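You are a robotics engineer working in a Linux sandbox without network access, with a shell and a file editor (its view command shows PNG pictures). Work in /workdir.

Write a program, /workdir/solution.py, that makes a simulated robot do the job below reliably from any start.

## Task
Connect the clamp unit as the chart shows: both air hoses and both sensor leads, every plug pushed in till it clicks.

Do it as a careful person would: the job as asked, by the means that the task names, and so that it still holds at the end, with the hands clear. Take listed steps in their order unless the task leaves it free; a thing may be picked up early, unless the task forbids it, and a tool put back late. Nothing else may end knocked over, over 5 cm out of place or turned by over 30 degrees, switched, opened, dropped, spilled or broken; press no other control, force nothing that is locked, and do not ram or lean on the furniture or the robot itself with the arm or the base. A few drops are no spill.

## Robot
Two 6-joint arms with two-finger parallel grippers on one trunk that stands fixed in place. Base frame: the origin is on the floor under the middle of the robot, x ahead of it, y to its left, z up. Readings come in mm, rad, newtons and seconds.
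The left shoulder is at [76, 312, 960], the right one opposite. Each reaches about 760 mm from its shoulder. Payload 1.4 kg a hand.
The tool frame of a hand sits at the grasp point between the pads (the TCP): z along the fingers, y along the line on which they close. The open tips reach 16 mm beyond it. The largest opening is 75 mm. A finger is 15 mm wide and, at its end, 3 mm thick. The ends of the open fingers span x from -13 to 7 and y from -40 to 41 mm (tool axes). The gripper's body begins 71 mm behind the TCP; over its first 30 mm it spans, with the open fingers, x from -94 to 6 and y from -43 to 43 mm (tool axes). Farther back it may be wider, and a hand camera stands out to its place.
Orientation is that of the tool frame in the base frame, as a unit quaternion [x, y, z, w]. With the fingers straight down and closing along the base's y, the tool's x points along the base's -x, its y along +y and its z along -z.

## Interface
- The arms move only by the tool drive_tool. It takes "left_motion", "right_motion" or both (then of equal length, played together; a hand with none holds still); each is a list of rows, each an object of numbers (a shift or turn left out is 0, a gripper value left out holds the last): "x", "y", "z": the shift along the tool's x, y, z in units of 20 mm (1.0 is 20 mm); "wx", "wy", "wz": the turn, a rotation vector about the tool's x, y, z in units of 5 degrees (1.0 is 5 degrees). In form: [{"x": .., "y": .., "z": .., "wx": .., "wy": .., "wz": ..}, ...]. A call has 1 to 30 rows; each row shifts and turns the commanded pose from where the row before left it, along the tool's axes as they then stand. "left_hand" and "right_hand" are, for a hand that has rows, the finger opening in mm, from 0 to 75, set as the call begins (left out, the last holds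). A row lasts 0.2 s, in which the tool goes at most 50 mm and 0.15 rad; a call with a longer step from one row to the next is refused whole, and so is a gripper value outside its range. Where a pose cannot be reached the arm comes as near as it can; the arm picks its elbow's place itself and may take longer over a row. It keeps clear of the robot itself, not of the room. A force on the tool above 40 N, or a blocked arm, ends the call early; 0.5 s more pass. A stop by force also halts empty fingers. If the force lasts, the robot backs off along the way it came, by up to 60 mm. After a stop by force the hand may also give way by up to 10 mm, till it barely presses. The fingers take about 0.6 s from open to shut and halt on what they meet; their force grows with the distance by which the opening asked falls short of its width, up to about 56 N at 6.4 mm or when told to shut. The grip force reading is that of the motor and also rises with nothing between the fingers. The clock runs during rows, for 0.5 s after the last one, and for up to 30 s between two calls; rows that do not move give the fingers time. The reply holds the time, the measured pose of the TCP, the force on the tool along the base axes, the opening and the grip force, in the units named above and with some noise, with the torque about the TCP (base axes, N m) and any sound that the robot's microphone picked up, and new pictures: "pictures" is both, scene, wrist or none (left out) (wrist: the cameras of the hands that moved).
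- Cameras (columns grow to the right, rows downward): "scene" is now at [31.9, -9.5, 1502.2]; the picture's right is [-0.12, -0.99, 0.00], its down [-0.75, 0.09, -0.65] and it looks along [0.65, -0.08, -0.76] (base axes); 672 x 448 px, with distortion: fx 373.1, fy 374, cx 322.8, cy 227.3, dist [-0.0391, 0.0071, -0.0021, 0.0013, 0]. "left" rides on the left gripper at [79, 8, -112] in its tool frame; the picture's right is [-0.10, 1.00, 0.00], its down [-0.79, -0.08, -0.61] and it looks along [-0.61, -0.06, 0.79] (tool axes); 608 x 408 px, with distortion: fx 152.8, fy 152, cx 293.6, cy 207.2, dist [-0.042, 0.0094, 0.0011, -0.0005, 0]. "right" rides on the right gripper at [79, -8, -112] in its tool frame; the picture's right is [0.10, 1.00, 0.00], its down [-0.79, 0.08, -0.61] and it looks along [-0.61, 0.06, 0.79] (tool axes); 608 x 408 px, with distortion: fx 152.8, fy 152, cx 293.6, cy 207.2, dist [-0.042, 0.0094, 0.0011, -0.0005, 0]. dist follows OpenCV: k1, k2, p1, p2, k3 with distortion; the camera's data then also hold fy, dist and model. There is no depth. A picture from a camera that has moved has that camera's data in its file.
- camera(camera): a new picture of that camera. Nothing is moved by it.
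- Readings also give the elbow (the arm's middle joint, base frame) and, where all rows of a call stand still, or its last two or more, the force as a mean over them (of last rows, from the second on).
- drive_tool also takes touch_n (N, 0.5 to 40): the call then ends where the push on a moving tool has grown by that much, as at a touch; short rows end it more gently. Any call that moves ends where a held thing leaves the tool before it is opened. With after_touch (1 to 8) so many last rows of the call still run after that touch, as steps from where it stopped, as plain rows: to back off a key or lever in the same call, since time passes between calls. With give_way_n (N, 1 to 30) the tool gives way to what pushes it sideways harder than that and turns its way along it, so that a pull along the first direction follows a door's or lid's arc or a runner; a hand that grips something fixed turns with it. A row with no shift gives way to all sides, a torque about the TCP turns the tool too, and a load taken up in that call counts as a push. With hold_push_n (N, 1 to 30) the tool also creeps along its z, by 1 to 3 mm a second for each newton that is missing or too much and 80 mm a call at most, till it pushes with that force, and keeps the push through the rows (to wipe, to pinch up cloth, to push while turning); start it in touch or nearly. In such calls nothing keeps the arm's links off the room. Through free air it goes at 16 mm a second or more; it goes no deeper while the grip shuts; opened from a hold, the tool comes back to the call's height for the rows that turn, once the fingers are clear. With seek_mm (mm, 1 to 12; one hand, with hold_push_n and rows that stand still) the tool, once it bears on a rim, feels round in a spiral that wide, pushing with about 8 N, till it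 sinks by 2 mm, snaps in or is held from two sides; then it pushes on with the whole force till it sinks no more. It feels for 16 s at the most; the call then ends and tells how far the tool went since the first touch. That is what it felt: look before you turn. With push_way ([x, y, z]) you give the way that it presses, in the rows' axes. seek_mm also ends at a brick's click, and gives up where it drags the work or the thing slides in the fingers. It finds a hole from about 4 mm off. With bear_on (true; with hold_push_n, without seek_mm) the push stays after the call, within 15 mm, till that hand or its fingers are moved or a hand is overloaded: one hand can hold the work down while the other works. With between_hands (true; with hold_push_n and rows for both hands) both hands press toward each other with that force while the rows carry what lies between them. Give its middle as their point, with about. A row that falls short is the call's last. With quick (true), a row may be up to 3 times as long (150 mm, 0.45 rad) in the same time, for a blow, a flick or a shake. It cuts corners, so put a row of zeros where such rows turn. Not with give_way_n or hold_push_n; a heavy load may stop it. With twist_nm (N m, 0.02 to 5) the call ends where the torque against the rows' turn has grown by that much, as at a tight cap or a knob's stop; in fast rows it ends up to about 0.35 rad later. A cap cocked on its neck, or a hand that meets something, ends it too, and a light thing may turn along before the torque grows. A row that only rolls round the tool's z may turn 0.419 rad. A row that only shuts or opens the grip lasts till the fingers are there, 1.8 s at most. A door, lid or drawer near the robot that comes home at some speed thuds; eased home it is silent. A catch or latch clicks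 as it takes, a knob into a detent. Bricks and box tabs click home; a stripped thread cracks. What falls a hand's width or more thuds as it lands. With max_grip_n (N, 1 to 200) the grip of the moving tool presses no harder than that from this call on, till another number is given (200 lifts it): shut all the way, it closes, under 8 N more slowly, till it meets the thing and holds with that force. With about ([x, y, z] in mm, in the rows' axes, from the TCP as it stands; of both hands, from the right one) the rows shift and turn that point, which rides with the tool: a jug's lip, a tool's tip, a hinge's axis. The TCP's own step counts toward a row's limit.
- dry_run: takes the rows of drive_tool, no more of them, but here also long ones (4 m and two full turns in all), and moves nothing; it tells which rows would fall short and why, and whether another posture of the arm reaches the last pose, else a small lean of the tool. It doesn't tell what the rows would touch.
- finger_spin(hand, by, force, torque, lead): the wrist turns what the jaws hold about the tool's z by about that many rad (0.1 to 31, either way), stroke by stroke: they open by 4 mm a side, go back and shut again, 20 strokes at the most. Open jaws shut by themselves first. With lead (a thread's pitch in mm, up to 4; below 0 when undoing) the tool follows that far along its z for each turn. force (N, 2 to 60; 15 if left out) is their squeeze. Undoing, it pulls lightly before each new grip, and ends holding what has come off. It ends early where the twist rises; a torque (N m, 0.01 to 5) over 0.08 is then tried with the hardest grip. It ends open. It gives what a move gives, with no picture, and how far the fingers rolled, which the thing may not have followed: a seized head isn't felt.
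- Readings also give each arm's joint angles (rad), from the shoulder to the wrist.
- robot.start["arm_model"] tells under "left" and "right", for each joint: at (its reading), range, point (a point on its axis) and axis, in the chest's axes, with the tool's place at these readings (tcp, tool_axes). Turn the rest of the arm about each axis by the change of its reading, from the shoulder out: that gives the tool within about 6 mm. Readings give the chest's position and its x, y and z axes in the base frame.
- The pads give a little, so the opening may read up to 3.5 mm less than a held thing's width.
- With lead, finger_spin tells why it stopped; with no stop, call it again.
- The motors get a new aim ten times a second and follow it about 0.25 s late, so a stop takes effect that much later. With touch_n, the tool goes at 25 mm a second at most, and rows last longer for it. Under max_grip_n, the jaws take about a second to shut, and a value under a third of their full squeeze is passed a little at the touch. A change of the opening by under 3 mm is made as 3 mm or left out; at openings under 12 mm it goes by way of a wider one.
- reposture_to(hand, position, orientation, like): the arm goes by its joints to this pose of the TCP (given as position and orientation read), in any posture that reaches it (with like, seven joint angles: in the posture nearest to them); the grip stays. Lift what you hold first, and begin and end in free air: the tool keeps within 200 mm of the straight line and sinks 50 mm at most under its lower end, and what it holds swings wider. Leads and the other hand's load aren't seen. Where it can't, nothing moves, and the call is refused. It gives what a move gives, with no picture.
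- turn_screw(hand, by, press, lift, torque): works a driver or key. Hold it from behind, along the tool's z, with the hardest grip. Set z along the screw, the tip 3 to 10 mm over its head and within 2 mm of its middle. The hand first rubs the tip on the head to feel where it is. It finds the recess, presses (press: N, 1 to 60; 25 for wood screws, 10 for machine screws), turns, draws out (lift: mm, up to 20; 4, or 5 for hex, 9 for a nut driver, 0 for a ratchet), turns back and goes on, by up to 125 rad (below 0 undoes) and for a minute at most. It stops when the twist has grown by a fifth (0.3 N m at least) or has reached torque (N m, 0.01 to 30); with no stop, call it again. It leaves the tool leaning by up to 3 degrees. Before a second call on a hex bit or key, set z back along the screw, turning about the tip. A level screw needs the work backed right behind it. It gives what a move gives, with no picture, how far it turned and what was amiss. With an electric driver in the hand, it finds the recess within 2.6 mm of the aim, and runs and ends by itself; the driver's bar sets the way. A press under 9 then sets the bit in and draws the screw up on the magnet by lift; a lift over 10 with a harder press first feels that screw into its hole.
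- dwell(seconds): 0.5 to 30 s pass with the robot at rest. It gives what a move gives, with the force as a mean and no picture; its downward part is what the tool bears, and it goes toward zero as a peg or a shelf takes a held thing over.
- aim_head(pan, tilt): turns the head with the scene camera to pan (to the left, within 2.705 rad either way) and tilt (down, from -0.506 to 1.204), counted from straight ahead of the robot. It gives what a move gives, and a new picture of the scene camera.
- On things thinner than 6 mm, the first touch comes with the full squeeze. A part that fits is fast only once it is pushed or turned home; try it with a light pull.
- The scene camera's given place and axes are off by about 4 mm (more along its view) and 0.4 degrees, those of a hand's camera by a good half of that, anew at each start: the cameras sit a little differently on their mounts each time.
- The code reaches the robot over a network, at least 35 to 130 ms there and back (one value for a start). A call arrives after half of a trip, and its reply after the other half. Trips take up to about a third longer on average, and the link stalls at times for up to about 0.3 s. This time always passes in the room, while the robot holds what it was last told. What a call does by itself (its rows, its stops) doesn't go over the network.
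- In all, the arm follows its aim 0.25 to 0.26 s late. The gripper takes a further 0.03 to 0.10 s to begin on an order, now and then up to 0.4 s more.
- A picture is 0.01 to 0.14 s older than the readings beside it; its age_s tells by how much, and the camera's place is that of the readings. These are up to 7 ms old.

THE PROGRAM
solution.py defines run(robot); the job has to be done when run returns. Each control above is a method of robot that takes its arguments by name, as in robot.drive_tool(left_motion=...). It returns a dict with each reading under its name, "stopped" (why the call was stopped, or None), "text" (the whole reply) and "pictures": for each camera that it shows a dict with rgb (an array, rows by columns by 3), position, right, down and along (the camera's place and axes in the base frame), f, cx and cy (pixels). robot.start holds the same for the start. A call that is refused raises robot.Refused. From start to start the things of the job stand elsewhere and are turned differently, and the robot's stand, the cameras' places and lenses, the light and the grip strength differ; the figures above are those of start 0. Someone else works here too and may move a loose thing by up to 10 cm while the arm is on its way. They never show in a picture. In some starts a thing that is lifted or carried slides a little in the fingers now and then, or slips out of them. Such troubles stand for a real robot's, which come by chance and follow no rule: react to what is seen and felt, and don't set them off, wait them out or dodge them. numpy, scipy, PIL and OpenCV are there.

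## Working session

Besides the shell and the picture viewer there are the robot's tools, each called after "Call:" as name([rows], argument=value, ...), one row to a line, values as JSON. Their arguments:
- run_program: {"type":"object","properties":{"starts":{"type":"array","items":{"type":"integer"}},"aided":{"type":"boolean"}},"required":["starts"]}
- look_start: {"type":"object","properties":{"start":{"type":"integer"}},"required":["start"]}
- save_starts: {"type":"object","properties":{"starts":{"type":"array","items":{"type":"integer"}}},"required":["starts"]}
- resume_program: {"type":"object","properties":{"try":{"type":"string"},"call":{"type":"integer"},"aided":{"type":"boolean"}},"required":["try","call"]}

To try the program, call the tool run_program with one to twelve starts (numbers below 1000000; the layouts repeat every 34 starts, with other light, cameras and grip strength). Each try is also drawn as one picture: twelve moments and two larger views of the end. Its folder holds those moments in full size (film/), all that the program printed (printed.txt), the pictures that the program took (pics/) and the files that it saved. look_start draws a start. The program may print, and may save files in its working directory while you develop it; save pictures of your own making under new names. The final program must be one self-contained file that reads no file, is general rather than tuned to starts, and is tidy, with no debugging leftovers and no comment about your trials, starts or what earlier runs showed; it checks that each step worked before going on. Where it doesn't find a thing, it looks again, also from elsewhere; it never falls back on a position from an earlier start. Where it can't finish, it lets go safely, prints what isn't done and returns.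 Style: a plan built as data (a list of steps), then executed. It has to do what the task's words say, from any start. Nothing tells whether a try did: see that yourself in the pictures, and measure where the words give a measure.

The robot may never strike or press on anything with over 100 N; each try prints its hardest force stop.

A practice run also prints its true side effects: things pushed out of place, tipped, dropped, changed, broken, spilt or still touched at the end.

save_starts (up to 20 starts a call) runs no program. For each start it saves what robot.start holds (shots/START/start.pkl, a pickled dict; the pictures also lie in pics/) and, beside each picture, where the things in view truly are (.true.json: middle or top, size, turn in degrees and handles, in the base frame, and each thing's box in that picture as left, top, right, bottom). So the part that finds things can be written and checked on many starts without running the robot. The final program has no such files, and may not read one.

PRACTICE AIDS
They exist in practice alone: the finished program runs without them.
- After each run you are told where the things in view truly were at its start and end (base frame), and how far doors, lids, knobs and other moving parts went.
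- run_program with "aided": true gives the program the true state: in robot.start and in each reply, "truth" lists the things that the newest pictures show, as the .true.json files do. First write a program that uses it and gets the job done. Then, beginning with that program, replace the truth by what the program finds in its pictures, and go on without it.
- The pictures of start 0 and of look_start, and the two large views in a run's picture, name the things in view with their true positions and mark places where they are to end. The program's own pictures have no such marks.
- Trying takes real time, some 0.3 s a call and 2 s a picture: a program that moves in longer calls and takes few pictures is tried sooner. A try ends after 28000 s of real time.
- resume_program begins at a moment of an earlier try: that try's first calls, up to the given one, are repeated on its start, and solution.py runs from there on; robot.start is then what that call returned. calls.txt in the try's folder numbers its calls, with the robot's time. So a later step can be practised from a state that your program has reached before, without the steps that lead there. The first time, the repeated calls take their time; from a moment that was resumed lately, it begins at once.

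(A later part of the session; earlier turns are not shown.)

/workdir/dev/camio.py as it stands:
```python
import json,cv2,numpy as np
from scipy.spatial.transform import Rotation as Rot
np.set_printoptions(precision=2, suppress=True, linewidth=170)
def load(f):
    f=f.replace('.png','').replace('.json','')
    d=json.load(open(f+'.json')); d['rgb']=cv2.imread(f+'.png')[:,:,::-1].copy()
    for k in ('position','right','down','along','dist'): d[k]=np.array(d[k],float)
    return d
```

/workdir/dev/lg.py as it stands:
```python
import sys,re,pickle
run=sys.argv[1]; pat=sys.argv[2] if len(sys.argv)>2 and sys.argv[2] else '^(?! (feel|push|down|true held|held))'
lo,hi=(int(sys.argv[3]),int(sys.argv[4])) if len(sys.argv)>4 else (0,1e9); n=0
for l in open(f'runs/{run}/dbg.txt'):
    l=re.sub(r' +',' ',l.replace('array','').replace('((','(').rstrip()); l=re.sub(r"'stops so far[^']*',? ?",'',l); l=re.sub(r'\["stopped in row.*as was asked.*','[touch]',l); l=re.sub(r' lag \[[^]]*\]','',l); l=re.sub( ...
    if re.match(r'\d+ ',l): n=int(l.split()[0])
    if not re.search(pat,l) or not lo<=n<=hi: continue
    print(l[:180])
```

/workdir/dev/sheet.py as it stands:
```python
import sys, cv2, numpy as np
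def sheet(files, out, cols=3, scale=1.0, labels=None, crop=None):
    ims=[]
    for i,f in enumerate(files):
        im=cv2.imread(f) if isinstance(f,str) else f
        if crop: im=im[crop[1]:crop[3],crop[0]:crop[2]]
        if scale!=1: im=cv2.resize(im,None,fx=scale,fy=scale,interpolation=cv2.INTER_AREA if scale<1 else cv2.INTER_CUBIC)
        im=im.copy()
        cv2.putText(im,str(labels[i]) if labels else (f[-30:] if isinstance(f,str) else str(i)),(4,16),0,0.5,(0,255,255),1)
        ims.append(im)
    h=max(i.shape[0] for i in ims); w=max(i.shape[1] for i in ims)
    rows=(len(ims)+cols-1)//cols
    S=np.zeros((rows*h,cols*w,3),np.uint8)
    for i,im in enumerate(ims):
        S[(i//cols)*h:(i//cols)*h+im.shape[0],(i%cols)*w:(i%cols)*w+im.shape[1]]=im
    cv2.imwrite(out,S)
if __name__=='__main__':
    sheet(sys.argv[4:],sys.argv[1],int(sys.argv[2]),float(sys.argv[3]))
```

```bash
cd /workdir; cat src/p4_arm.py
```

```text
# ---------------------------------------------------------------- the arms

FINGERS_DOWN = np.diag([-1.0, 1.0, -1.0])
JOINTS = [0, 1, 3, 4, 5, 6]  # of the seven readings, those that move
FINGER_TIP = np.array([0.0, 0.0, 16.0])
ROW_MM, ROW_RAD = 20.0, 5 * DEG
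ELBOW_BEND = 0.45  # the least
STIFFNESS = np.array([180, 270, 275, 13.3, 13.9, 12]) * 1000  # of the joints, N mm per rad
# A finger's outline as the hand's camera sees it, from the far edge of its pad round the tip.
FINGER = np.array([(-38.3, 0.5, -30), (-14.5, 0.3, 5), (0, 0, 16.2), (6.7, 1.9, 16.1), (6.3, 7.4, -13.1), (6.7, 22.4, -50)])
FINGER_ROOT = np.array([(-55, 0, -55), (6.5, 0, -13), (6.5, 0, -60), (6.5, 30, -60), (6.5, 30, -75)])
PALM = np.array([(x, y, z) for x in (0, -90) for y in (-42, 42) for z in (-62, -200)], float)
MIRROR = np.array([1, -1, 1])


class Trouble(Exception):
    """A step did not work."""


def attitude(heading, lean):
    """The hand with its camera behind it as seen along the heading, the fingers leant forward."""
    return turn(heading * EZ) @ turn(-lean * EY) @ FINGERS_DOWN


def hand_heading(m):
    return heading_of(np.cross(m[:3, 1], EZ))


def row_between(start, end):
    shift = start[:3, :3].T @ (end[:3, 3] - start[:3, 3]) / ROW_MM
    twist = turn_vector(start[:3, :3].T @ end[:3, :3]) / ROW_RAD
    return dict(zip(("x", "y", "z", "wx", "wy", "wz"), map(float, np.r_[shift, twist])))


def camera_mount(view, mount, opening):
    """The camera's place on the hand, corrected by where its picture shows the fingers."""
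    view.rgb /= np.percentile(view.rgb[150:260, 220:380].reshape(-1, 3), 75, axis=0)
    shares = np.linspace(0.15, 0.85, 6)[:, None]
    points = np.vstack([a + shares * (b - a) for a, b in zip(FINGER, FINGER[1:])]) + opening / 2 * EY
    tangents = np.repeat(unit_vector(np.diff(FINGER, axis=0)), len(shares), axis=0)
    points, tangents = np.vstack([points, points * MIRROR]), np.vstack([tangents, -tangents * MIRROR])
    sides = np.tile([[0.15] * 3, [0.9] * 3], (len(points), 1, 1))
    shift = np.zeros(3)
    for span in (8, 6, 4, 3, 2, 2):
        pixels = view.project(points - shift, mount)
        normals = unit_vector(view.project(points - shift + tangents, mount) - pixels)[:, ::-1] * [1, -1]
        found, score = edge_peaks(*edge_scores(view, pixels, normals, sides, span))
        rates = np.stack([((view.project(points - shift - e, mount) - pixels) * normals).sum(1) for e in np.eye(3)], 1)
        weight = (score > 0.3) * score / (1 + (2.5 * found / span) ** 2) / 0.3 ** 2
        shift += np.linalg.solve(rates.T @ (rates * weight[:, None]) + np.eye(3) / 4, rates.T @ (weight * found) - shift / 4)
    return nudged(mount, np.r_[shift, 0, 0, 0])


class ReadingError:
    """How far the hand truly is from where it is read: a smooth function of the joint angles,
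    learnt from the pictures of the unit by a Kalman filter over random waves."""

    WAVES = 120
    SIZE = np.array([6, 6, 6, 2.2 * DEG, 2.2 * DEG, 2.2 * DEG])
    ROUGHNESS = spread(1.0, 0.3)

    def __init__(self):
        rng = np.random.default_rng(0)
        self.rates = rng.normal(size=(self.WAVES // 2, 6)) / [1.2, 2.0, 2.5, 2.0, 1.5, 2.5]
        self.weights = np.zeros(6 * self.WAVES)
        self.doubt = np.eye(6 * self.WAVES)

    def basis(self, joints):
        phase = self.rates @ joints
        return np.kron(np.diag(self.SIZE), np.r_[np.cos(phase), np.sin(phase)] / np.sqrt(self.WAVES / 2))

    def at(self, joints):
        return self.basis(joints) @ self.weights

    def doubt_at(self, joints):
        basis = self.basis(joints)
        return basis @ self.doubt @ basis.T + self.ROUGHNESS

    def learn(self, joints, error, doubt):
        before = self.doubt_at(joints)
        gain = self.doubt @ self.basis(joints).T @ np.linalg.inv(before)
        self.weights += gain @ (error - self.at(joints))
        self.doubt -= gain @ (before - doubt) @ gain.T


class Arm:
    """One arm. Its poses are in the frame that set_frame names, at first the base frame."""

    def __init__(self, robot, name):
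        self.robot, self.name = robot, name
        self.side = 1 if name == "left" else -1
        self.reply = robot.start
        model = robot.start["arm_model"][name]
        self.axes = unit_vector(np.array(model["axis"])[JOINTS])
        self.pivots, self.zero, self.limits = (np.array(model[k])[JOINTS] for k in ("point", "at", "range"))
        u, _, v = np.linalg.svd(np.array(model["tool_axes"]).T)
        self.tool = pose(model["tcp"], u @ v)
        self.frame = np.eye(4)
        view = View(robot.start["pictures"][name])
        self.mount = camera_mount(view, inverse(self.read) @ view.given, self.reading("width"))
        self.chest = pose(robot.start["chest position"], np.array(robot.start["chest axes"]).T)
        self.command = self.read
        self.error = ReadingError()
        self.clicked = False

    def set_frame(self, frame):
        change = inverse(frame) @ inverse(self.frame)
        self.frame, self.chest, self.command = inverse(frame), change @ self.chest, change @ self.command

    def reading(self, what):
        return self.reply[f"{self.name}_{what}"]

    @property
    def joints(self):
        return np.array(self.reading("joint angles"))[JOINTS]

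    @property
    def read(self):
        return self.frame @ pose(self.reading("position"), Rotation.from_quat(self.reading("orientation")).as_matrix())

    @property
    def where(self):
        """The best guess at the hand's true pose."""
        return nudged(self.read, self.error.at(self.joints))

    @property
    def force(self):
        return self.frame[:3, :3] @ (self.reply.get(f"{self.name}_mean force") or self.reading("contact_force"))

    @property
    def shoulder(self):
        return carry(self.chest, self.pivots[0])

    def forward(self, joints):
        """The hand's pose at these joint angles, and its rates of change with them."""
        m, axes, pivots = self.chest, [], []
        for axis, pivot, rotation in zip(self.axes, self.pivots, turn(self.axes * (joints - self.zero)[:, None])):
            axes.append(m[:3, :3] @ axis)
            pivots.append(carry(m, pivot))
            m = m @ pose(pivot - rotation @ pivot, rotation)
        m = m @ self.tool
        return m, np.vstack([np.cross(axes, m[:3, 3] - pivots).T, np.transpose(axes)])

    def solve(self, target):
        """The joint angles that reach the pose, and how far in rad they stay from their limits."""
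        bearing = heading_of(target[:3, 3] - self.shoulder)
        joints = np.array([-self.side * bearing, 0.4, 1.9, 0.5, np.pi / 2,
                           self.side * wrap(hand_heading(target) - bearing)])
        for _ in range(25):
            m, rates = self.forward(joints)
            miss = gap(m, target)
            if norm(miss[:3]) < 0.05 and norm(miss[3:]) < 0.001:
                return joints, float(min((joints - self.limits[:, 0]).min(), (self.limits[:, 1] - joints).min(),
                                         (joints[2] - ELBOW_BEND) / 2))
            step = np.linalg.lstsq(rates, miss, rcond=None)[0]
            joints = joints + step / max(1.0, np.abs(step).max() / 0.4)
        return joints, -1.0

    def within_reach(self, poses):
        """The poses of a path, each moved as far as it takes to keep the joints off their ends."""
        low, high = self.limits[:, 0] + 0.04, self.limits[:, 1] - 0.04
        low[2] = ELBOW_BEND
        weights = np.array([1, 1, 1, 150, 150, 150])
        joints, reached = self.joints, []
        for target in poses:
            for _ in range(10):
                m, rates = self.forward(joints)
                rates, miss = rates * weights[:, None], gap(m, target) * weights
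                wanted = joints + np.linalg.lstsq(rates, miss, rcond=0.001)[0]
                step, free = np.clip(wanted, low, high) - joints, (wanted > low) & (wanted < high)
                step[free] += np.linalg.lstsq(rates[:, free], miss - rates @ step, rcond=0.001)[0]
                joints = np.clip(joints + step / max(1.0, np.abs(step).max() / 0.2), low, high)
                if np.abs(step).max() < 0.001:
                    break
            m = self.forward(joints)[0]
            reached.append(target if norm(gap(m, target) * weights) < 0.3 else m)
        return reached

    def reading_for(self, target):
        """What the readings will show when the hand is truly at the target."""
        joints, room = self.solve(target)
        return nudged(target, -self.error.at(joints if room > -1 else self.joints))

    def path(self, start, end, stride):
        """Poses from start to end, turning the way round that the wrist allows."""
        headings = []
        for m in (start, end):
            bearing = heading_of(m[:3, 3] - self.shoulder)
            headings.append(bearing + wrap(hand_heading(m) - bearing))
        swing = (headings[1] - headings[0]) * EZ
        rest = turn_vector(start[:3, :3].T @ turn(-swing) @ end[:3, :3])
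        shift = end[:3, 3] - start[:3, 3]
        count = int(max(norm(shift) / stride, (norm(swing) + norm(rest)) / min(0.1 + stride / 1000, stride / 200))) + 1
        return [pose(start[:3, 3] + t * shift, turn(t * swing) @ start[:3, :3] @ turn(t * rest))
                for t in np.arange(1, count + 1) / count]

    def drive(self, rows, opening=None, **options):
        options[f"{self.name}_motion"] = rows
        if opening is not None:
            options[f"{self.name}_hand"] = float(opening)
        try:
            self.reply = self.robot.drive_tool(**options)
        except self.robot.Refused as refusal:
            raise Trouble(f"the {self.name} arm: {refusal}") from refusal
        self.clicked = self.clicked or "snap" in self.reply["text"] or "click" in self.reply["text"]

    def follow(self, aims, stride=35, settle=1, opening=None, picture=False, **options):
        """Commands the hand through poses given as readings. Tells whether it ended at a touch."""
        poses = [self.command]
        for aim in aims:
            poses += self.path(poses[-1], aim, stride)
        if stride > 10:
            wanted, poses = self.within_reach(poses[1:]), poses[:1]
            for aim in wanted:
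                poses += self.path(poses[-1], aim, 49)
        poses += poses[-1:] * settle
        while len(poses) > 1:
            part = poses[:31]
            if picture and len(poses) <= 31:
                options["pictures"] = "wrist"
            self.drive([row_between(a, b) for a, b in zip(part, part[1:])], opening, **options)
            stopped = self.reply["stopped"]
            if stopped and "as much as was asked" in stopped:
                way = unit_vector(part[-1][:3, 3] - part[0][:3, 3])
                self.command = nudged(part[-1], np.r_[way * (way @ gap(part[-1], self.read)[:3]), 0, 0, 0])
                return True
            short = re.search(r"out of reach.*?row (\d+).*?short by ([\d.]+) mm", self.reply["text"])
            if stopped or (short and float(short[2]) > 2):
                self.command = self.read
                raise Trouble(f"the {self.name} arm: {stopped or 'out of reach'}")
            poses = poses[max(1, int(short[1])) if short else len(part) - 1:]
            self.command = poses[0]
        return False

    def move(self, *targets, **options):
        return self.follow([self.reading_for(target) for target in targets], **options)

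    def shift(self, step, **options):
        return self.follow([nudged(self.command, np.r_[step, np.zeros(6 - len(step))])], **options)

    def grip(self, opening, picture=False):
        self.follow([], settle=4, opening=opening, picture=picture)

    def press(self, force, tip, rotation):
        """One step toward pushing along x with this force at the tip, and with none sideways,
        while the hand's readings keep the rotation."""
        rates, lever = self.forward(self.joints)[1], self.read[:3, :3] @ tip
        more = np.clip((force * EX + self.force) * [0.8, 0.7, 0.7], [-15, -3, -3], [4.5, 3, 3])
        twist = 0.7 * turn_vector(rotation @ self.read[:3, :3].T)
        give = rates @ (rates.T @ np.r_[more, np.cross(lever, more)] / STIFFNESS)
        self.shift(np.r_[-np.cross(twist, lever), twist] + give, stride=6, settle=3)

    def look(self):
        """A new picture from the hand's camera, its pose corrected by the unit where that shows."""
        picture = self.reply.get("pictures", {}).get(self.name)
        if picture is None:
            picture = self.robot.camera(camera=self.name)["pictures"][self.name]
        view = View(picture)
        half = self.reading("width") / 2 * EY
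        for part in (FINGER[:5] + half, np.vstack([FINGER[[0, 4, 5]], FINGER_ROOT]) + half):
            view.hide(part, self.mount, 1)
            view.hide(part * MIRROR, self.mount, 1)
        view.hide(PALM, self.mount, 3)
        view.pose = self.where @ self.mount
        lever = np.eye(6)
        lever[:3, 3:] = np.cross(view.pose[:3, 3] - self.where[:3, 3], np.eye(3))
        view.doubt = lever @ self.error.doubt_at(self.joints) @ lever.T
        balance(view, view.pose)
        reach = np.clip(3.5 * view.focal[0] * np.sqrt(view.doubt[3:, 3:].diagonal().max()), 4.5, 20)
        camera, doubt, share = fit_camera(view, view.pose, view.doubt, reach)
        view.anchored = share > 0.5
        view.share = share  # DEV
        if view.anchored:
            view.pose, view.doubt = camera, doubt
            back = np.linalg.inv(lever)
            self.error.learn(self.joints, gap(self.read, camera @ inverse(self.mount)), back @ doubt @ back.T)
        view.hand = view.pose @ inverse(self.mount)
        return view
```

```bash
cd /workdir; cat src/p5_plan.py
```

```text
# ---------------------------------------------------------------- choosing grips and places

Grip = namedtuple("Grip", "arm backward lean skew")
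OPENING = 35.0
HOVER = 65.0
FINGER_HEEL = np.array([5.5, 0.0, 16.0])  # what meets the bench first
BACK_WALL = (200, 330, -800, 800, 0, 900)
LOOP_DEPTH = 170.0  # how far the bend of a lead that lies in a U is behind its plugs
LOOP_WIDTH = 90.0
PLUG_ENDS = np.array([(TIP, 0, 0), (-24, 0, 0)])
TURNING_Y = 405.0
LEANS = {False: (28, 35, 42), True: (14, 21, 28, 35, 42)}  # degrees, forward and backward; the first is the best
DRAW = 80.0  # how much shorter a straight lead gets from side to side as one end is bent to its socket


def socket_at(name):
    return np.array(SOCKETS[name][0], float)


def before_socket(name, depth):
    """The pose of a plug whose tip is that deep in the socket."""
    return pose(socket_at(name) + (depth - TIP) * EX)


def hand_for(plug, grip, height=0.0):
    """The hand's pose with its fingers round a lying plug, or that much higher."""
    heading = heading_of(plug[:3, 0]) + np.pi * grip.backward + grip.skew
    rotation = attitude(heading, grip.lean)
    place = plug[:3, 3] - 6 * grip.backward * plug[:3, 0] - rotation @ FINGER_TIP
    place[2] = plug[2, 3] - PLUG_RADIUS - (rotation @ FINGER_HEEL)[2] + height
    return pose(place, rotation)


def hand_points(mount):
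    """Points all over the hand, its fingers open round a plug."""
    corners = np.vstack([FINGER, FINGER_ROOT, (-8.5, 2, 16)]) + OPENING / 2 * EY
    finger = np.vstack([corners[3] + share * (corners - corners[3]) for share in (0.25, 0.5, 0.75, 1)])
    palm = np.stack(np.meshgrid(np.linspace(-94, 6, 5), np.linspace(-43, 43, 5), (-71, -100, -140)), -1)
    camera = mount[:3, 3] + np.stack(np.meshgrid(*[(-17, 0, 17)] * 3), -1)
    return np.vstack([finger, finger * MIRROR, palm.reshape(-1, 3), camera.reshape(-1, 3)])


def obstacles(taken):
    """Boxes round the unit, the chart, the wall and the plugs in the sockets that are taken."""
    plugs = [(-70, 0, y - 7, y + 7, z - 12, z + 7) for _, y, z in map(socket_at, taken)]
    return np.vstack([BOXES, CHART, BACK_WALL, *plugs])


def clearance(points, boxes):
    points = np.asarray(points, float)[:, None]
    return norm(np.maximum(np.maximum(boxes[:, 0::2] - points, points - boxes[:, 1::2]), 0)).min()


def grip_cost(plug, grip, boxes):
    """How awkward the grip is: infinite where the hand cannot get there."""
    free = clearance(carry(hand_for(plug, grip), hand_points(grip.arm.mount)), boxes)
    if free < 4:
        return np.inf
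    room = min(grip.arm.solve(hand_for(plug, grip, height))[1] for height in (0, HOVER))
    if room < 0.05:
        return np.inf
    return ((grip.lean / DEG - LEANS[grip.backward][0]) / (8 + 12 * grip.backward) + abs(grip.skew) / (6 * DEG)
            + max(0, 15 - free) / 3 + max(0, 0.2 - room) * 15)


def grips(arms, backward):
    return [Grip(arm, backward, lean * DEG, skew * DEG)
            for arm in arms for lean in LEANS[backward] for skew in (0, -9, 9, -18, 18)]


def cheapest(options):
    return min(options, key=lambda option: option[0])


def best_grip(plug, socket, arms, boxes):
    """The cost and the grip with which the plug can be taken and put into the socket."""
    best = (np.inf, None)
    for grip in grips(arms, False):
        if abs(grip.skew) / (6 * DEG) < best[0]:
            room = grip.arm.solve(hand_for(before_socket(socket, PIN_LENGTH), grip._replace(skew=0)))[1]
            cost = grip_cost(plug, grip, boxes) + max(0, 0.3 - room) * 15 if room > 0.06 else np.inf
            best = cheapest([best, (cost, grip)])
    return best


def in_loop(plug, partner):
    """Whether the two plugs lie side by side, the lead between them in a U."""
    return partner is not None and plug[:3, 0] @ partner[:3, 0] > -0.2 and norm(plug[:3, 3] - partner[:3, 3]) < 220


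def partner_side(plug, partner):
    return np.sign(carry(inverse(plug), partner[:3, 3])[1])


def other_socket(lead, socket):
    return next(name for name in lead.sockets if name != socket)


def socket_cost(lead, plug, partner, socket):
    """Of a lead with both ends loose, how bad it is to begin by putting this plug into that socket."""
    y, other = socket_at(socket)[1], socket_at(other_socket(lead, socket))[1]
    if in_loop(plug, partner):
        # With the left plug in the left socket, its partner comes down clear of the other leads.
        return 0 if partner_side(plug, partner) < 0 and y > other else 25
    middle = partner[1, 3] if partner is not None else plug[1, 3] - 100 * plug[1, 0]
    return 4 * (abs(y) > abs(other)) if (other - y) * (middle - plug[1, 3]) > 0 else 30


def held_at(x, y, z, heading):
    return pose((x, y, z), turn(heading * EZ))


def route(lead, plug, partner, socket, taken):
    """The poses through which a plug goes from the bench to its socket, and those back to the bench."""
    (x, y, _), heading = plug[:3, 3], heading_of(plug[:3, 0])
    front, other = before_socket(socket, -24), other_socket(lead, socket)
    x1, y1, z1 = front[:3, 3]
    first = other not in taken

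    def passes(*ys):
        return any(min(ys) - 30 < socket_at(name)[1] < max(ys) + 30 for name in taken)

    if in_loop(plug, partner) and first:
        high = 220 if passes(y, socket_at(other)[1]) else 100
        there = [held_at(x, y, 70, heading), held_at(min(x, -30), max(y, -TURNING_Y), min(high, 120), 0),
                 held_at(x1, max(y, -TURNING_Y), high, 0), held_at(x1, y1, high, 0)]
        return there + [front], [held_at(-80, y1, z1, 0), held_at(-80, y1, 20, 0)]
    if first and abs(np.sin(heading)) > 0.7 and x < -15:
        # The lead is drawn along the unit past the socket and bent on the way back,
        # so that its far end stays where it is and is not swung over the bench's edge.
        side = np.sign(heading)
        z = 85 if passes(y, y1, y1 + side * DRAW) else z1
        bend = [held_at(-43, y1 + side * DRAW * (1 - max(0, (angle - 20) / 70) ** 1.5), z, side * (90 - angle) * DEG)
                for angle in range(0, 91, 15)]
        return [held_at(x, y, z, heading), *bend], [*bend[::-1], held_at(-60, bend[0][1, 3], 20, side * np.pi / 2)]
    z = 150 if x > -15 and abs(y) < 340 else 95
    there = [held_at(x, y, z, heading), held_at(x1, y1, z, 0)]
    if x > -15 and abs(y) >= 340:
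        there.insert(1, held_at(-40, y, z, heading))
    return there + [front], [front, *there[::-1], held_at(x, y, 20, heading)]


def places_round(plug, arm, outline, bend, boxes):
    """Places near a plug, with their costs, at which it would lie well for the arm to take it forward."""
    for x in np.arange(-120, 121, 20):
        for y in plug[1, 3] + np.arange(-140, 141, 20):
            bearing = heading_of((x, y, 0) - arm.shoulder)
            for angle in np.array([-100, -90, -80, -55, 55, 80, 90, 100]) * DEG:
                place = lying_at((x, y), bearing + angle)
                if on_bench(carry(place, outline), 45).all() and on_bench(carry(place, bend), -30).all():
                    free = clearance(carry(place, np.vstack([outline, bend])), boxes)
                    swing = abs(wrap(bearing + angle - heading_of(plug[:3, 0])))
                    if free > 25:
                        yield norm(place[:3, 3] - plug[:3, 3]) / 100 + swing / 2 + max(0, 50 - free) / 20, place


def places_for_one(plug, arm, boxes, seats):
    """Places for a single plug. With its other end in a socket, it stays only where it points away from that."""
    for cost, place in places_round(plug, arm, PLUG_ENDS, PLUG_ENDS, boxes):
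        for name in seats:
            away = place[:3, 3] - (-110, socket_at(name)[1], 0)
            cost += 2 * abs(wrap(heading_of(away) - heading_of(place[:3, 0]))) + abs(norm(away) - 150) / 40
        yield cost, place, place


def places_for_loop(lead, plug, partner, arm, boxes):
    """Places for one plug of a U, each with its cost and with the left plug, which is to be taken then."""
    side = partner_side(plug, partner) * LOOP_WIDTH * EY
    outline = np.vstack([PLUG_ENDS + share * side for share in (0, 1, 1.4)])
    bend = np.array([back * EX + share * side for back in (-70, -120, -LOOP_DEPTH) for share in (0, 1)])
    for cost, place in places_round(plug, arm, outline, bend, boxes):
        cost += (place[1, 0] * arm.side > 0) + 2 * (side[1] > 0)
        if not lead.air:
            # A soft lead is not turned as a whole: its partner must be left behind, on the far side.
            cost += max(0, place[0, 3] + 70 - partner[0, 3]) / 10 + 30 * ((place[:3, :3] @ side)[0] < 0)
        yield cost, place, place @ pose(np.maximum(side, 0))
    if abs(plug[0, 3]) > 60:  # it may first be fetched, unturned, to where there is reach and room
        yield 6.0, lying_at((0, arm.side * 430 + side[1] / 2), np.pi), None


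def best_turn(lead, plug, partner, arms, taken):
    """The cost, the grip and the place with which a plug can be laid down so as to be taken forward."""
    boxes, server = obstacles(taken), arms[int(socket_at(lead.sockets[1])[1] < 0)]
    if in_loop(plug, partner):
        places = places_for_loop(lead, plug, partner, server, boxes)
    else:
        places = places_for_one(plug, server, boxes, [name for name in lead.sockets if name in taken])
    takes = {}
    for grip in grips(arms, True) + grips(arms, False):
        square = grip._replace(skew=0)
        takes[square] = cheapest([takes.get(square, (np.inf, None)), (grip_cost(plug, grip, boxes), grip)])
    best = (np.inf, None, None)
    for cost, place, following in sorted(places, key=lambda option: option[0])[:300]:
        if cost + cheapest(takes.values())[0] >= best[0]:
            break
        if following is not None:
            cost += grip_cost(following, grips([server], False)[0], boxes)
        for square, (more, grip) in takes.items():
            if cost + more < best[0]:
                best = cheapest([best, (cost + more + grip_cost(place, square, boxes), grip, place)])
    return best


def turning_route(plug, place):
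    """The plug is turned well inside the bench's side edge, for its partner swings round it."""
    (x, y, _), heading = place[:3, 3], heading_of(place[:3, 0])
    inside = max(abs(plug[1, 3]), TURNING_Y)
    return [held_at(*plug[:2, 3], 110, heading_of(plug[:3, 0])), held_at(x, np.clip(y, -inside, inside), 110, heading),
            held_at(x, y, 110, heading), held_at(x, y, 21, heading)]
```

```bash
cd /workdir; sed -n 1,420p src/p6_job.py
```

```text
# ---------------------------------------------------------------- the job

GOOD_MATCH = 0.87
ATTEMPTS = 7
TURNING_COST = 9.0
FLEX = 0.2  # mm that the hand gives for each newton, unseen by the readings
AIM_OFFSETS = [(0, 0), (0, 2), (0, -2), (0, 4)]
SEARCH_PLACES = [(-90, y, 0) for y in (0, 150, 300, 450, -150, -300, -450)] + [(60, 450, 0), (60, -450, 0)]


def in_fingers(plug):
    """The pose, in the hand's frame, that a plug takes as the pads shut on it."""
    along = unit_vector(plug[:3, 0] * [1, 0, 1])
    up = np.cross(along, EY) * np.sign(along[0]) * -1
    return pose(plug[:3, 3] * [1, 0, 1], np.c_[along, np.cross(up, along), up])


def seat_share(view, lead, socket):
    """How much of the lead's colour shows where the back of a plug in the socket would be."""
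    seat = before_socket(socket, PIN_LENGTH)
    image = view.stains(lead, norm(seat[:3, 3] - view.pose[:3, 3]))
    points = carry(seat, np.stack(np.meshgrid(np.arange(-28, -11, 4), (-2.5, 0, 2.5), 0), -1)[:, :, 0])
    return float(view.colours(view.project(points), image)[..., 0].max(0).mean())


class Job:
    def __init__(self, robot):
        self.robot = robot
        self.arms = [Arm(robot, name) for name in ("left", "right")]
        self.unit = self.head = None
        self.seated = {}  # the lead in each socket that is done
        self.turned = []  # a lead for each time that it was turned round

    # -------- looking

    def park(self, arm):
        rest = arm.frame @ pose((230, arm.side * 470, 1000), attitude(0, 0))
        if norm(gap(arm.command, rest)[:3]) > 30:
            above = nudged(arm.command, np.r_[0, 0, max(0, arm.frame[2, 3] + 900 - arm.command[2, 3]), 0, 0, 0])
            arm.follow([above, rest], stride=45)
            lag = gap(arm.command, arm.read)
            if norm(lag[:3]) > 6 or norm(lag[3:]) > 1.5 * DEG:
                say("resync", deg6(lag))  # DEV
                arm.command = arm.read

    def head_view(self):
        for arm in self.arms:
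            self.park(arm)
        view = View(self.robot.camera(camera="scene")["pictures"]["scene"])
        balance(view, self.head)
        view.pose = self.head
        return view

    def find_unit(self):
        for arm in self.arms:
            self.park(arm)
        for pan, tilt in ((0, 1.0), (0.15, 0.95), (-0.15, 0.95), (0, 0.8)):
            view = View(self.robot.aim_head(pan=pan, tilt=tilt)["pictures"]["scene"])
            self.unit = find_unit(view)
            if self.unit is not None:
                self.head = view.pose
                for arm in self.arms:
                    arm.set_frame(self.unit)
                say("unit", self.unit[:3, 3], heading_of(self.unit[:3, 0]) / DEG)  # DEV
                return
        raise Trouble("the clamp unit is not in view")

    def learn_arms(self):
        """Looks at the unit with each hand, to learn how far the hands are from their readings."""
        for arm in self.arms:
            for y, heading in ((150, 0), (230, -50)):
                arm.move(pose((-90, arm.side * y, 130), attitude(arm.side * heading * DEG, 28 * DEG)),
                         opening=OPENING, picture=True)
                view = arm.look()
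                show(arm, "learn %.2f %s" % (view.share, deg6(arm.error.at(arm.joints))))  # DEV
            self.park(arm)

    def sightings(self, view, lead, **where):
        """What may be loose plugs of the lead in the view, best first, each with its match."""
        for name in self.seated:
            view.hide(carry(before_socket(name, PIN_LENGTH), np.vstack([p for p, _ in plug_pieces(lead)])), view.pose, 1)
        found = find_plugs(view, lead, **where)
        say("   found", lead.name, [(p5(p), round(float(m), 2)) for p, m in found if m > 0.7][:3])  # DEV
        return found

    def inspect(self, lead, place):
        """The lead's plugs that a hand's camera sees round a place on the bench."""
        arm = self.arms[int(place[1] < 0)]
        for other in self.arms:
            if other is not arm:
                self.park(other)
        spot = np.array([min(place[0], -40 if abs(place[1]) < 400 else 60) - 30, place[1], 140])
        arm.move(pose(spot, attitude(heading_of(spot - arm.shoulder) / 2, 15 * DEG)), opening=75, picture=True)
        view = arm.look()
        show(arm, "inspect %.2f" % view.share)  # DEV
        return [plug for plug, match in self.sightings(view, lead, near=np.array(place), radius=120) if match > GOOD_MATCH]

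    def loose_plugs(self, lead, count):
        """Finds that many loose plugs of the lead: with the head and, failing that, with the hands."""
        found = self.sightings(self.head_view(), lead)
        say_truth(self, lead)  # DEV
        plugs = [plug for plug, match in found if match > GOOD_MATCH + 0.04][:count]
        doubtful = [plug[:3, 3] for plug, match in found[len(plugs):] if match > 0.65][:3]
        for place in doubtful + ([] if plugs else SEARCH_PLACES):
            if len(plugs) >= count:
                break
            for plug in self.inspect(lead, place):
                if all(norm(plug[:3, 3] - other[:3, 3]) > 20 for other in plugs):
                    plugs.append(plug)
        return plugs[:count]

    # -------- taking a plug

    def hover(self, lead, plug, grip):
        """Looks at the plug from just above. Gives it as seen from there, and the hand's pose."""
        arm = grip.arm
        for other in self.arms:
            if other is not arm:
                self.park(other)
        above = hand_for(plug, grip, HOVER)
        high = [pose((*m[:2, 3], max(m[2, 3], 160)), m[:3, :3]) for m in (arm.where, above)]
        arm.move(*high, above, opening=OPENING, picture=True)
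        view = arm.look()
        show(arm, "hover %.2f" % view.share)  # DEV
        for seen, match in self.sightings(view, lead, near=plug[:3, 3], radius=45, count=4):
            if match > GOOD_MATCH and norm(seen[:3, 3] - plug[:3, 3]) < 30 and seen[:3, 0] @ plug[:3, 0] > 0.9:
                return seen, view.hand
        raise Trouble(f"the plug of the {lead.name} is not where it was")

    def touch_down(self, arm):
        """Lowers the hand till the bench bears it. The joints' friction can feel like a touch."""
        for _ in range(4):
            height = arm.read[2, 3]
            if not arm.shift((0, 0, -35), touch_n=3.5, stride=5, settle=0):
                raise Trouble("the fingers did not meet the bench")
            say("     down", round(arm.read[2, 3] - height, 1), arm.force)  # DEV
            if arm.force[2] > 3 or height - arm.read[2, 3] < 0.8:
                return

    def take(self, lead, plug, grip):
        """Grips the plug. Gives its pose in the hand's frame."""
        arm = grip.arm
        plug, hand = self.hover(lead, plug, grip)
        arm.shift(gap(hand, hand_for(plug, grip, 14)), stride=25)
        for _ in range(3):
            self.touch_down(arm)
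            view = arm.look()
            sunk = -carry(view.hand, FINGER_HEEL)[2]
            show(arm, "touch %.2f sunk %.1f" % (view.share, sunk))  # DEV
            if view.anchored and sunk < -3:  # a finger stands on a cable
                sunk = 0.0
            view.pose, hand = (nudged(m, np.r_[0, 0, sunk, 0, 0, 0]) for m in (view.pose, view.hand))
            plug, match = fit_plug([view], lead, lying_at(plug[:2, 3], heading_of(plug[:3, 0])), LYING * [1, 1, 0.3, 0.3, 1])
            miss = gap(hand, hand_for(plug, grip))
            say("   between", p5(plug), round(match, 2), "miss", deg6(miss))  # DEV
            if match < 0.45:
                if grip.backward:  # seen from its tip, a plug shows too little of its colour
                    break
                raise Trouble(f"the plug of the {lead.name} is not between the fingers")
            if abs(miss[:3] @ plug[:3, 0]) < 4 and abs(miss[:3] @ plug[:3, 1]) < 4:
                break
            arm.shift((0, 0, 9), settle=0)
            arm.shift(miss * [1.2, 1.2, 0, 0, 0, 1], stride=10)
        else:
            raise Trouble("the fingers did not get round the plug")
        arm.grip(0, picture=True)  # DEV
        show(arm, "shut")  # DEV
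        self.check_held(arm)
        along = (miss[:3] @ plug[:3, 0]) * plug[:3, 0]  # the fingers hide the plug's ends, so this is the least sure
        return in_fingers(inverse(hand) @ nudged(plug, np.r_[-0.6 * along, 0, 0, 0]))

    def check_held(self, arm):
        if not 10.5 < arm.reading("width") < 15.5:
            raise Trouble("the plug is not in the fingers")

    def bring(self, arm, held, *places, **options):
        """Moves the held plug through these poses."""
        arm.move(*[place @ inverse(held) for place in places], **options)
        self.check_held(arm)

    def let_go(self, arm):
        arm.grip(OPENING)
        arm.shift((0, 0, 70), settle=0)

    def lay_down(self, arm, held, *places):
        self.bring(arm, held, *places, stride=20)
        self.touch_down(arm)
        self.let_go(arm)

    def turn_round(self, lead, plug, grip, place):
        """Lays a plug that points at the robot down sideways, where it can be taken from behind."""
        say("turn round to", p5(place))  # DEV
        held = self.take(lead, plug, grip)
        self.turned.append(lead)
        self.lay_down(grip.arm, held, *turning_route(grip.arm.where @ held, place))

    # -------- plugging in

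    def line_up(self, arm, held, socket, offset):
        """Brings the plug's tip just before the socket. Gives the view from there and the hand's goal."""
        def goal(depth):
            return nudged(before_socket(socket, depth), np.r_[0, offset, 0, 0, 0]) @ inverse(held)

        self.bring(arm, held, goal(-17) @ held, stride=10)
        arm.shift(gap(arm.where, goal(-14)), stride=5, settle=2)
        step = gap(arm.where, goal(-11))
        for depth, slack in ((-11, 3), (-9, 4), (-8, 6)):
            arm.shift(step, stride=5, settle=2, picture=True)
            view = arm.look()
            show(arm, "front %.2f tip %s" % (view.share, carry(view.hand @ held, TIP * EX) - socket_at(socket)))  # DEV
            say_held(self, view, held)  # DEV
            if not view.anchored:
                raise Trouble(f"the hand's camera does not make out socket {socket}")
            if norm((carry(view.hand @ held, TIP * EX) - socket_at(socket))[1:] - offset) < slack:
                return view, goal(depth)
            step = 0.7 * gap(view.hand, goal(depth + 2))
        raise Trouble(f"the plug does not come before socket {socket}")

    def push_in(self, arm, held, socket, offset):
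        """One go at the socket. Tells whether the plug clicked."""
        tip = carry(held, TIP * EX)
        view, goal = self.line_up(arm, held, socket, offset)
        error = gap(arm.read, view.hand)
        rotation = turn(-error[3:]) @ goal[:3, :3]

        def tip_place():
            return carry(nudged(arm.read, error), tip) - socket_at(socket) + FLEX * min(arm.force[0], 0) * EX

        arm.clicked = False
        for _ in range(13):
            miss = gap(nudged(arm.read, error), goal) * 0.6
            miss[1:3] = 0.6 * (offset - tip_place()[1:]) - np.cross(miss[3:], arm.read[:3, :3] @ tip)[1:]
            miss[0] = 1.0 if -6 < tip_place()[0] < 0 and norm(offset - tip_place()[1:]) > 1 else 2.0
            arm.shift(miss, stride=4, settle=2)
            say("     feel", tip_place(), arm.force)  # DEV
            if tip_place()[0] > 2 or (arm.force[0] < -4 and tip_place()[0] > -4):
                break
        for force in (6, 8, 10, 12, 15, 18, 21, 23, 25, 27, 29, 31, 33):
            arm.press(force, tip, rotation)
            say("     push", force, tip_place(), arm.force, deg6(gap(nudged(arm.read, error), goal))[3:], extra(arm.reply))  # DEV
            depth = tip_place()[0]
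            if arm.clicked or (force >= 12 and depth < force / 3 - 2) or depth > 22 or norm(tip_place()[1:]) > 9:
                break
        for force in [f for f in (12, 4, 0) if f < force]:
            arm.press(force, tip, rotation)
        say("     eased", tip_place(), arm.force, arm.clicked)  # DEV
        return arm.clicked

    def plug_in(self, lead, plug, grip, partner, socket):
        arm = grip.arm
        held = self.take(lead, plug, grip)
        say("   held", held[:3, 3], held[:3, 0])  # DEV
        there, back = route(lead, arm.where @ held, partner, socket, self.seated)
        self.bring(arm, held, *there, stride=20, picture=True)
        arm.look()
        for offset in AIM_OFFSETS:
            if self.push_in(arm, held, socket, np.array(offset, float)):
                self.seated[socket] = lead
                self.let_go(arm)
                return
            arm.shift((-14, 0, 0), stride=4)
        self.lay_down(arm, held, *back)
        raise Trouble(f"the plug did not click into socket {socket}")

    def release(self, arm):
        """Puts whatever the hand holds on the bench, and takes the hand away."""
        if arm.reading("width") > 20:
            return
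        try:
            if arm.reading("width") > 3:
                here = arm.where
                if abs(here[1, 3]) < 360:
                    arm.move(pose((min(here[0, 3], -65), here[1, 3], here[2, 3]), here[:3, :3]), stride=15)
                arm.shift((0, 0, min(0, 35 - here[2, 3])), stride=15)
                self.touch_down(arm)
        except Trouble as trouble:
            print(f"While putting a plug down: {trouble}")
        self.let_go(arm)

    def connect_end(self, lead):
        """Takes one loose plug of the lead to its socket; a plug that points the wrong way is turned first."""
        free = [name for name in lead.sockets if name not in self.seated]
        plugs = self.loose_plugs(lead, len(free))
        if not plugs:
            raise Trouble(f"no loose plug of the {lead.name} is in view")
        pairs = list(zip(plugs, plugs[::-1] if len(plugs) == 2 else [None]))
        boxes, options = obstacles(self.seated), []
        for plug, partner in pairs:
            for socket in free:
                cost, grip = best_grip(plug, socket, self.arms, boxes)
                if len(free) == 2:
                    cost += socket_cost(lead, plug, partner, socket)
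                options.append((cost, self.plug_in, plug, grip, partner, socket))
        effort = TURNING_COST * (1 + self.turned.count(lead))
        if cheapest(options)[0] > effort:
            for plug, partner in pairs:
                cost, grip, place = best_turn(lead, plug, partner, self.arms, self.seated)
                options.append((effort + cost, self.turn_round, plug, grip, place))
        cost, action, *arguments = cheapest(options)
        if cost == np.inf:
            raise Trouble(f"no hand can take a plug of the {lead.name}")
        grip = arguments[1]  # DEV
        say("plan", lead.name, arguments[3] if len(arguments) > 3 else None, grip.arm.name, "B" if grip.backward else "F", p5(arguments[0]), grip.lean / DEG, grip.skew / DEG, np.array([o[0] for o in options]))  # DEV
        action(lead, *arguments)

    def connect(self, lead):
        """Gets both ends of the lead into their sockets, trying again where something goes wrong."""
        for _ in range(ATTEMPTS):
            if all(name in self.seated for name in lead.sockets):
                return
            try:
                self.connect_end(lead)
            except Trouble as trouble:
                print(f"{lead.name}: {trouble}")
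                say("TROUBLE", self.robot.n, trouble)  # DEV
                for arm in self.arms:
                    self.release(arm)
                if "in view" in str(trouble) or "no hand" in str(trouble): break  # DEV

    def check_seats(self):
        """Looks whether every plug that clicked is still in its socket."""
        view = self.head_view()
        for name, lead in list(self.seated.items()):
            say("seat", name, round(seat_share(view, lead, name), 2))  # DEV
            if seat_share(view, lead, name) < 0.4:
                print(f"{lead.name}: the plug has left socket {name}")
                del self.seated[name]


LEADS = (BLACK, YELLOW, BLUE, GREEN)
PLAN = [
    (Job.find_unit,),
    (Job.learn_arms,),
    *[(Job.connect, lead) for lead in LEADS],
    (Job.check_seats,),
    *[(Job.connect, lead) for lead in LEADS],
    (Job.check_seats,),
]


def run(robot):
    robot = Spy(robot)  # DEV
    job = Job(robot)
    try:
        for action, *arguments in PLAN:
            action(job, *arguments)
    except Trouble as trouble:
        print(f"Stopped: {trouble}")
    finally:  # DEV
        dump_log()  # DEV
    missing = [f"{lead.name} to {name}" for lead in LEADS for name in lead.sockets if name not in job.seated]
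    print("Not done: " + ", ".join(missing) if missing else "All eight plugs clicked and are in their sockets.")
```

```bash
cd /workdir; sed -n 421,900p src/p6_job.py; cat dev/dbg.py
```

```text
# ================= development only
import pickle as _pk, time as _tm
np.set_printoptions(precision=2, suppress=True, linewidth=200)
_LOG = []
def say(*a):
    with open('dbg.txt', 'a') as f: print(*a, file=f)
def deg6(e): return np.round(np.asarray(e) * [1, 1, 1, 1 / DEG, 1 / DEG, 1 / DEG], 1)
class Spy:
    def __init__(s, robot): s.r = robot; s.start = robot.start; s.Refused = robot.Refused; s.n = 0; s.truth = robot.start.get('truth')
    def __getattr__(s, name):
        def call(**k):
            rep = getattr(s.r, name)(**k); s.n += 1
            if rep.get('truth'): s.truth = rep['truth']
            _LOG.append((name, k, {a: b for a, b in rep.items() if a != 'pictures'}))
            for c, p in rep.get('pictures', {}).items():
                _pk.dump({a: b for a, b in p.items() if a != 'rgb'}, open(f'c{s.n:03d}_{c}.pk', 'wb'))
            return rep
        return call
def dump_log(): _pk.dump(_LOG, open('log.pkl', 'wb'))
def extra(rep): return [l for l in rep['text'].split('\n') if not any(l.startswith(p) for p in ('left_', 'right_', 'chest', 'head', 'time_s', 'left joints', 'right joints'))]
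def show(arm, tag=''):
    r = arm.reply
    say(arm.robot.n, tag, 't', r['time_s'], 'at', arm.where[:3, 3], 'lag', deg6(gap(arm.command, arm.read)), 'F', arm.reading('contact_force'), 'w', arm.reading('width'), arm.reading('gripper_force'), extra(r))
def true_plugs(robot, unit, colour):
    return [(carry(inverse(unit), t['centre']), t['yaw'], t['tilt']) for t in robot.truth if 'plug' in t['name'] and colour in t['name']]
def p5(p): return np.round(np.r_[p[:3,3],-np.arcsin(p[2,0])/DEG,heading_of(p[:,0])/DEG],1)
def say_truth(job, lead):
    if job.robot.truth: say('   truth', [(np.round(c), y, t) for c, y, t in true_plugs(job.robot, job.unit, lead.name.split()[0])])
def say_held(job, view, held):
    if job.robot.truth:
        P = view.hand @ held
        c = [(carry(inverse(job.unit), t['centre']), t['yaw'], t['tilt']) for t in job.robot.truth if 'plug' in t['name']]
        if c:
            c = min(c, key=lambda t: norm(t[0] - P[:3, 3])); say('   true held', np.round(c[0] - carry(P, 4.5 * EX)), c[1], c[2])
```

```bash
cd /workdir; ls; ls shots | tr '\n' ' '; ls dev; cat dev/t_ulay.py; cat dev/t_route.py; cat dev/pic.py; cat dev/heads.py
```

```text
build.sh
dev
mk.sh
pics
runs
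shots
solution.py
src
start0
tmp
0 1 10 11 12 13 14 15 16 17 18 19 2 20 21 22 23 24 25 26 27 28 29 3 30 31 32 33 34 35 4 5 6 7 8 9 ba0.py
base0.py
camio.py
cols.py
dbg.py
finger.py
finger2.py
gp.py
heads.py
ins.py
kin.py
layouts.py
learn.py
lg.py
pic.py
refine.py
replay.py
sheet.py
stiff.py
t_hand.py
t_head.py
t_heads.py
t_plan.py
t_route.py
t_seat.py
t_track.py
t_ulay.py
trk0.py
x1.py
x2.py
x3.py
x4.py
x5.py
x6.py
zoom.py
import pickle,sys; sys.path.insert(0,'dev')
exec(open('solution.py').read())
L=pickle.load(open('tmp/layouts.pk','rb'))
for st,(U,cam,T) in L.items():
    if U is None: continue
    s='%2d U %4d %4d |'%(st,U[0,3],U[1,3])
    for lead in (BLUE,GREEN):
        tr=[(carry(inverse(U),t['centre']),t['yaw']) for t in T if 'plug' in t['name'] and lead.name.split()[0] in t['name']]
        for c,y in sorted(tr,key=lambda t:abs(t[0][1])):
            h=(y+90)*DEG
            if level(h)@-EX<0: h+=np.pi
            s+=' (%4d %4d %4d)'%(c[0],c[1],wrap(h)/DEG)
        s+=' |'
    print(s)
import pickle,sys,glob,time,json; sys.path.insert(0,'dev')
exec(open('solution.py').read())
L=pickle.load(open('tmp/layouts.pk','rb'))
for st,(U,cam,T) in L.items():
    if U is None or st%2!=int(sys.argv[1]): continue
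    class R: start=pickle.load(open(f'shots/{st}/start.pkl','rb'))
    arms=[Arm(R,n) for n in ('left','right')]
    for a in arms: a.set_frame(U)
    s=''; t0=time.time()
    def check(g,p,there,B):
        held=inverse(hand_for(p,g._replace(skew=0)))@p; ms=[hand_for(p,g)]
        for w in there: ms+=g.arm.path(ms[-1],w@inverse(held),30)
        return ' r%.2f f%.0f'%(min(g.arm.solve(m)[1] for m in ms),min(clearance(carry(m,hand_points(g.arm.mount)),B) for m in ms))
    def test(lead,P,B,n=0):
        opts=[]
        for p,q in zip(P,P[::-1]):
            for so in lead.sockets:
                c,g=best_grip(p,so,arms,B); opts.append((c+socket_cost(lead,p,q,so),p,q,so,g))
        if cheapest(opts)[0]>9*(n+1):
            for p,q in zip(P,P[::-1]):
                c,g,pl=best_turn(lead,p,q,arms,taken); opts.append((c+9*(n+1),p,q,pl,g))
        c,p,q,so,g=cheapest(opts)
        if c==np.inf: return ' NONE'
        if not isinstance(so,str):
            side=partner_side(p,q)
            return ' B%.0f %s l%.0f>%s'%(c,'L' if side<0 else 'R',g.lean/DEG,np.round(p5(so)[[0,1,4]]).astype(int).tolist())+check(g,p,turning_route(p,so),B)+test(lead,[so,so@pose((0,side*92,0))],B,n+1)
        return ' %s:%s%.0f'%(so,g.arm.name[0],c)+check(g,p,route(lead,p,q,so,taken)[0],B)
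    taken=list(BLACK.sockets+YELLOW.sockets)
    for lead in (BLUE,GREEN):
        tr=[(carry(inverse(U),t['centre']),t['yaw']) for t in T if 'plug' in t['name'] and lead.name.split()[0] in t['name']]
        P=[]
        for (c,y),(c2,_) in zip(tr,tr[::-1]):
            h=(y+90)*DEG; ref=(c-c2) if lead in (BLACK,YELLOW) else -EX
            if level(h)@ref<0: h+=np.pi
            P.append(lying_at(c-4.5*level(h)-6*EY,h))
        s+=' |'+test(lead,P,obstacles(taken)); taken+=lead.sockets
    print(st,s,'%.0fs'%(time.time()-t0),flush=True)
"""pic.py RUN cols scale n1 n2 ... : the pictures of these calls (or 'scene' for all head pictures), cropped."""
import glob,os,sys,cv2
sys.path.insert(0,'dev')
from sheet import sheet
def index(run):
    run='runs/'+run; pics={c:sorted(glob.glob(f'{run}/pics/*_{c}.png'),key=lambda f:int(os.path.basename(f).split('_')[0]))[1:] for c in ('left','right','scene')}; m={}
    for f in sorted(glob.glob(f'{run}/c*.pk'),key=lambda f:int(os.path.basename(f)[1:].split('_')[0])):
        n,c=os.path.basename(f)[1:-3].split('_'); m[int(n)]=pics[c].pop(0)
    return m
def crop(f):
    im=cv2.imread(f)
    return im[110:330,90:590] if 'scene' in f else cv2.resize(cv2.rotate(im,cv2.ROTATE_180)[110:290,170:460],None,fx=1.22,fy=1.22,interpolation=cv2.INTER_CUBIC)
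if __name__=='__main__':
    ims=[];lab=[]
    for a in sys.argv[3:]:
        if 'start' in a: m=index(a); run=a; continue
        for n in ([k for k in m if 'scene' in m[k]] if a=='scene' else [max(k for k in m if 'scene' in m[k] and k<=int(a[1:]))] if a[0]=='s' else [int(a)]):
            ims.append(crop(m[n])); lab.append(run[9:]+':'+str(n))
    sheet(ims,'tmp/a.png',int(sys.argv[1]),float(sys.argv[2]),lab)
"""Caches the head pictures of aided runs with the true plugs (unit frame): tmp/heads_RUN.pk"""
import pickle,sys,glob,os; sys.path.insert(0,'dev')
exec(''.join(open(f).read() for f in sorted(glob.glob('src/p[1-3]*'))))
from camio import load
from pic import index
for run in sys.argv[1:]:
    L=pickle.load(open(f'runs/{run}/log.pkl','rb')); m=index(run); U=None; out=[]
    for n,f in m.items():
        if 'scene' not in f: continue
        if U is None: v=View(load(f)); U=find_unit(v); cam=v.pose
        T=L[n-1][2].get('truth') or []
        out.append((n,f,[(t['name'].split()[0],carry(inverse(U),t['centre']),t['yaw'],t['tilt']) for t in T if 'plug' in t['name']]))
    pickle.dump((U,cam,out),open(f'tmp/heads_{run}.pk','wb'))
```

```bash
cd /workdir; export OMP_NUM_THREADS=1 OPENBLAS_NUM_THREADS=1; python3 dev/t_ulay.py; python3 dev/pic.py 3 1.0 021_start132 scene; python3 dev/lg.py 021_start132 'plan|TROUBLE|truth|turn'; cat runs/021_start132/printed.txt
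```

```text
 0 U  514   23 | (  80  419 -152) (  46  486 -152) | ( -29 -393 -148) (  11 -457 -148) |
 3 U  464   20 | ( -17  407  160) (   8  479  160) | (   5 -399  173) (  -2 -475  173) |
 4 U  469  -22 | (  45  384 -150) (   7  450 -150) | (  79 -407 -168) (  94 -481 -168) |
 5 U  463  -73 | (  35  412 -144) (  -6  474 -144) | (  63 -374 -173) (  70 -450 -173) |
 6 U  507 -128 | (  30  404 -167) (  14  478 -167) | (  19 -373 -168) (  34 -447 -168) |
 7 U  466   20 | (   3  371 -171) (  -9  447 -171) | (  37 -392  142) (  -8 -453  142) |
 8 U  455 -125 | (   9  394 -176) (   3  470 -176) | (  12 -421 -161) (  36 -494 -162) |
10 U  517   20 | (  93  375 -167) (  76  449 -167) | ( -29 -380 -176) ( -26 -456 -176) |
11 U  466   75 | (  48  385 -176) (  44  461 -176) | (  93 -399 -162) ( 116 -472 -162) |
12 U  512  -75 | (  72  362 -178) (  69  438 -178) | (  83 -404 -144) ( 127 -466 -144) |
13 U  516  -32 | ( -12  421  144) (  32  482  144) | (  31 -389  171) (  19 -464  171) |
14 U  508   18 | (  -3  402  152) (  38  463  155) | ( -35 -350 -158) (  -7 -421 -158) |
15 U  459   18 | (  -7  418  147) (  34  481  147) | (  27 -375 -163) (  47 -449 -163) |
16 U  464 -129 | ( -37  360  157) (  -7  429  157) | ( -57 -373  157) ( -87 -443  157) |
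18 U  458   22 | ( -13  371  165) (  13  442  166) | (  32 -395 -176) (  36 -471 -176) |
21 U  458  -79 | ( -21  401  171) ( -10  476  171) | (  -9 -348  168) ( -23 -423  168) |
23 U  458 -114 | ( -25  392 -176) ( -28  468 -176) | (  -2 -410  173) ( -10 -485  173) |
25 U  506  -31 | (  54  399  170) (  67  473  170) | (  -7 -380  175) ( -13 -456  175) |
27 U  462 -132 | ( -19  375 -180) ( -19  451 -179) | ( -49 -369 -148) (  -8 -433 -148) |
28 U  521  -77 | (  27  364  153) (  61  432  153) | (  57 -383 -158) (  84 -454 -158) |
29 U  505  -31 | ( -15  351 -178) ( -18  427 -178) | (  82 -402 -150) ( 119 -468 -150) |
30 U  458   19 | (  76  413  171) (  88  488  171) | (-123 -329 -179) (-122 -405 -180) |
33 U  515   74 | (  44  418  157) (  74  489  157) | (  80 -401  168) (  65 -475  168) |
 truth [([-130., 338., 7.]), 1.0, 90), ([-122., -41., 7.]), 1.0, 90)]
plan black hose OPEN left F [-122. -35.7 7.1 -1.7 -88.7] 28.0 0.0 [30. 4. 0. 30.]
 truth [([-142., 341., 7.]), -12.0, 90), ([-15., 60., 50.]), 89.0, 90)]
plan black hose 2 left F [-142.7 335.7 7.2 -0.8 77.8] 28.0 0.0 [0.]
 truth [([-69., -60., 7.]), -1.0, 90), ([-72., -439., 8.]), -4.0, 88)]
plan yellow lead SWITCH right F [-67.4 -63.2 7.2 0.2 88.3] 28.0 0.0 [30. 4. 0. 30.]
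 truth [([-15., -10., 50.]), -89.0, 90), ([-99., -292., 8.]), -174.0, 88)]
plan yellow lead X2 right F [-97. -288.8 7.2 0.1 -94.8] 28.0 0.0 [1.15]
 truth [([83., 488., 7.]), -99.0, 90), ([71., 413., 7.]), -99.0, 90)]
plan blue hose None left B [74.6 412.3 7.2 0.3 171.1] 14.0 0.0 [inf inf inf inf 14.15 10.47]
turn round to [60. 452.3 7.2 -0. -69.7]
 truth [([-48., 433., 7.]), -1.0, 90), ([66., 446., 7.]), 19.0, 90)]
plan blue hose 4 left F [65.6 448.6 7.2 0.2 -71.9] 28.0 0.0 [0.43 25.43 28. 28.]
 truth [([-58., 108., 7.]), 60.0, 90), ([-14., 225., 50.]), 90.0, 90)]
plan blue hose SHUT left F [-59.4 110.1 7.2 -0.1 -30.6] 28.0 0.0 [0.]
 truth [([-212., -176., -103.]), -26.0, 7), ([-225., -230., -72.]), -61.0, 17)]
TROUBLE 255 no loose plug of the green lead is in view
 truth [([-212., -176., -103.]), -26.0, 7), ([-225., -230., -72.]), -61.0, 17)]
TROUBLE 274 no loose plug of the green lead is in view
green lead: no loose plug of the green lead is in view
green lead: no loose plug of the green lead is in view
Not done: green lead to X3, green lead to PART
```

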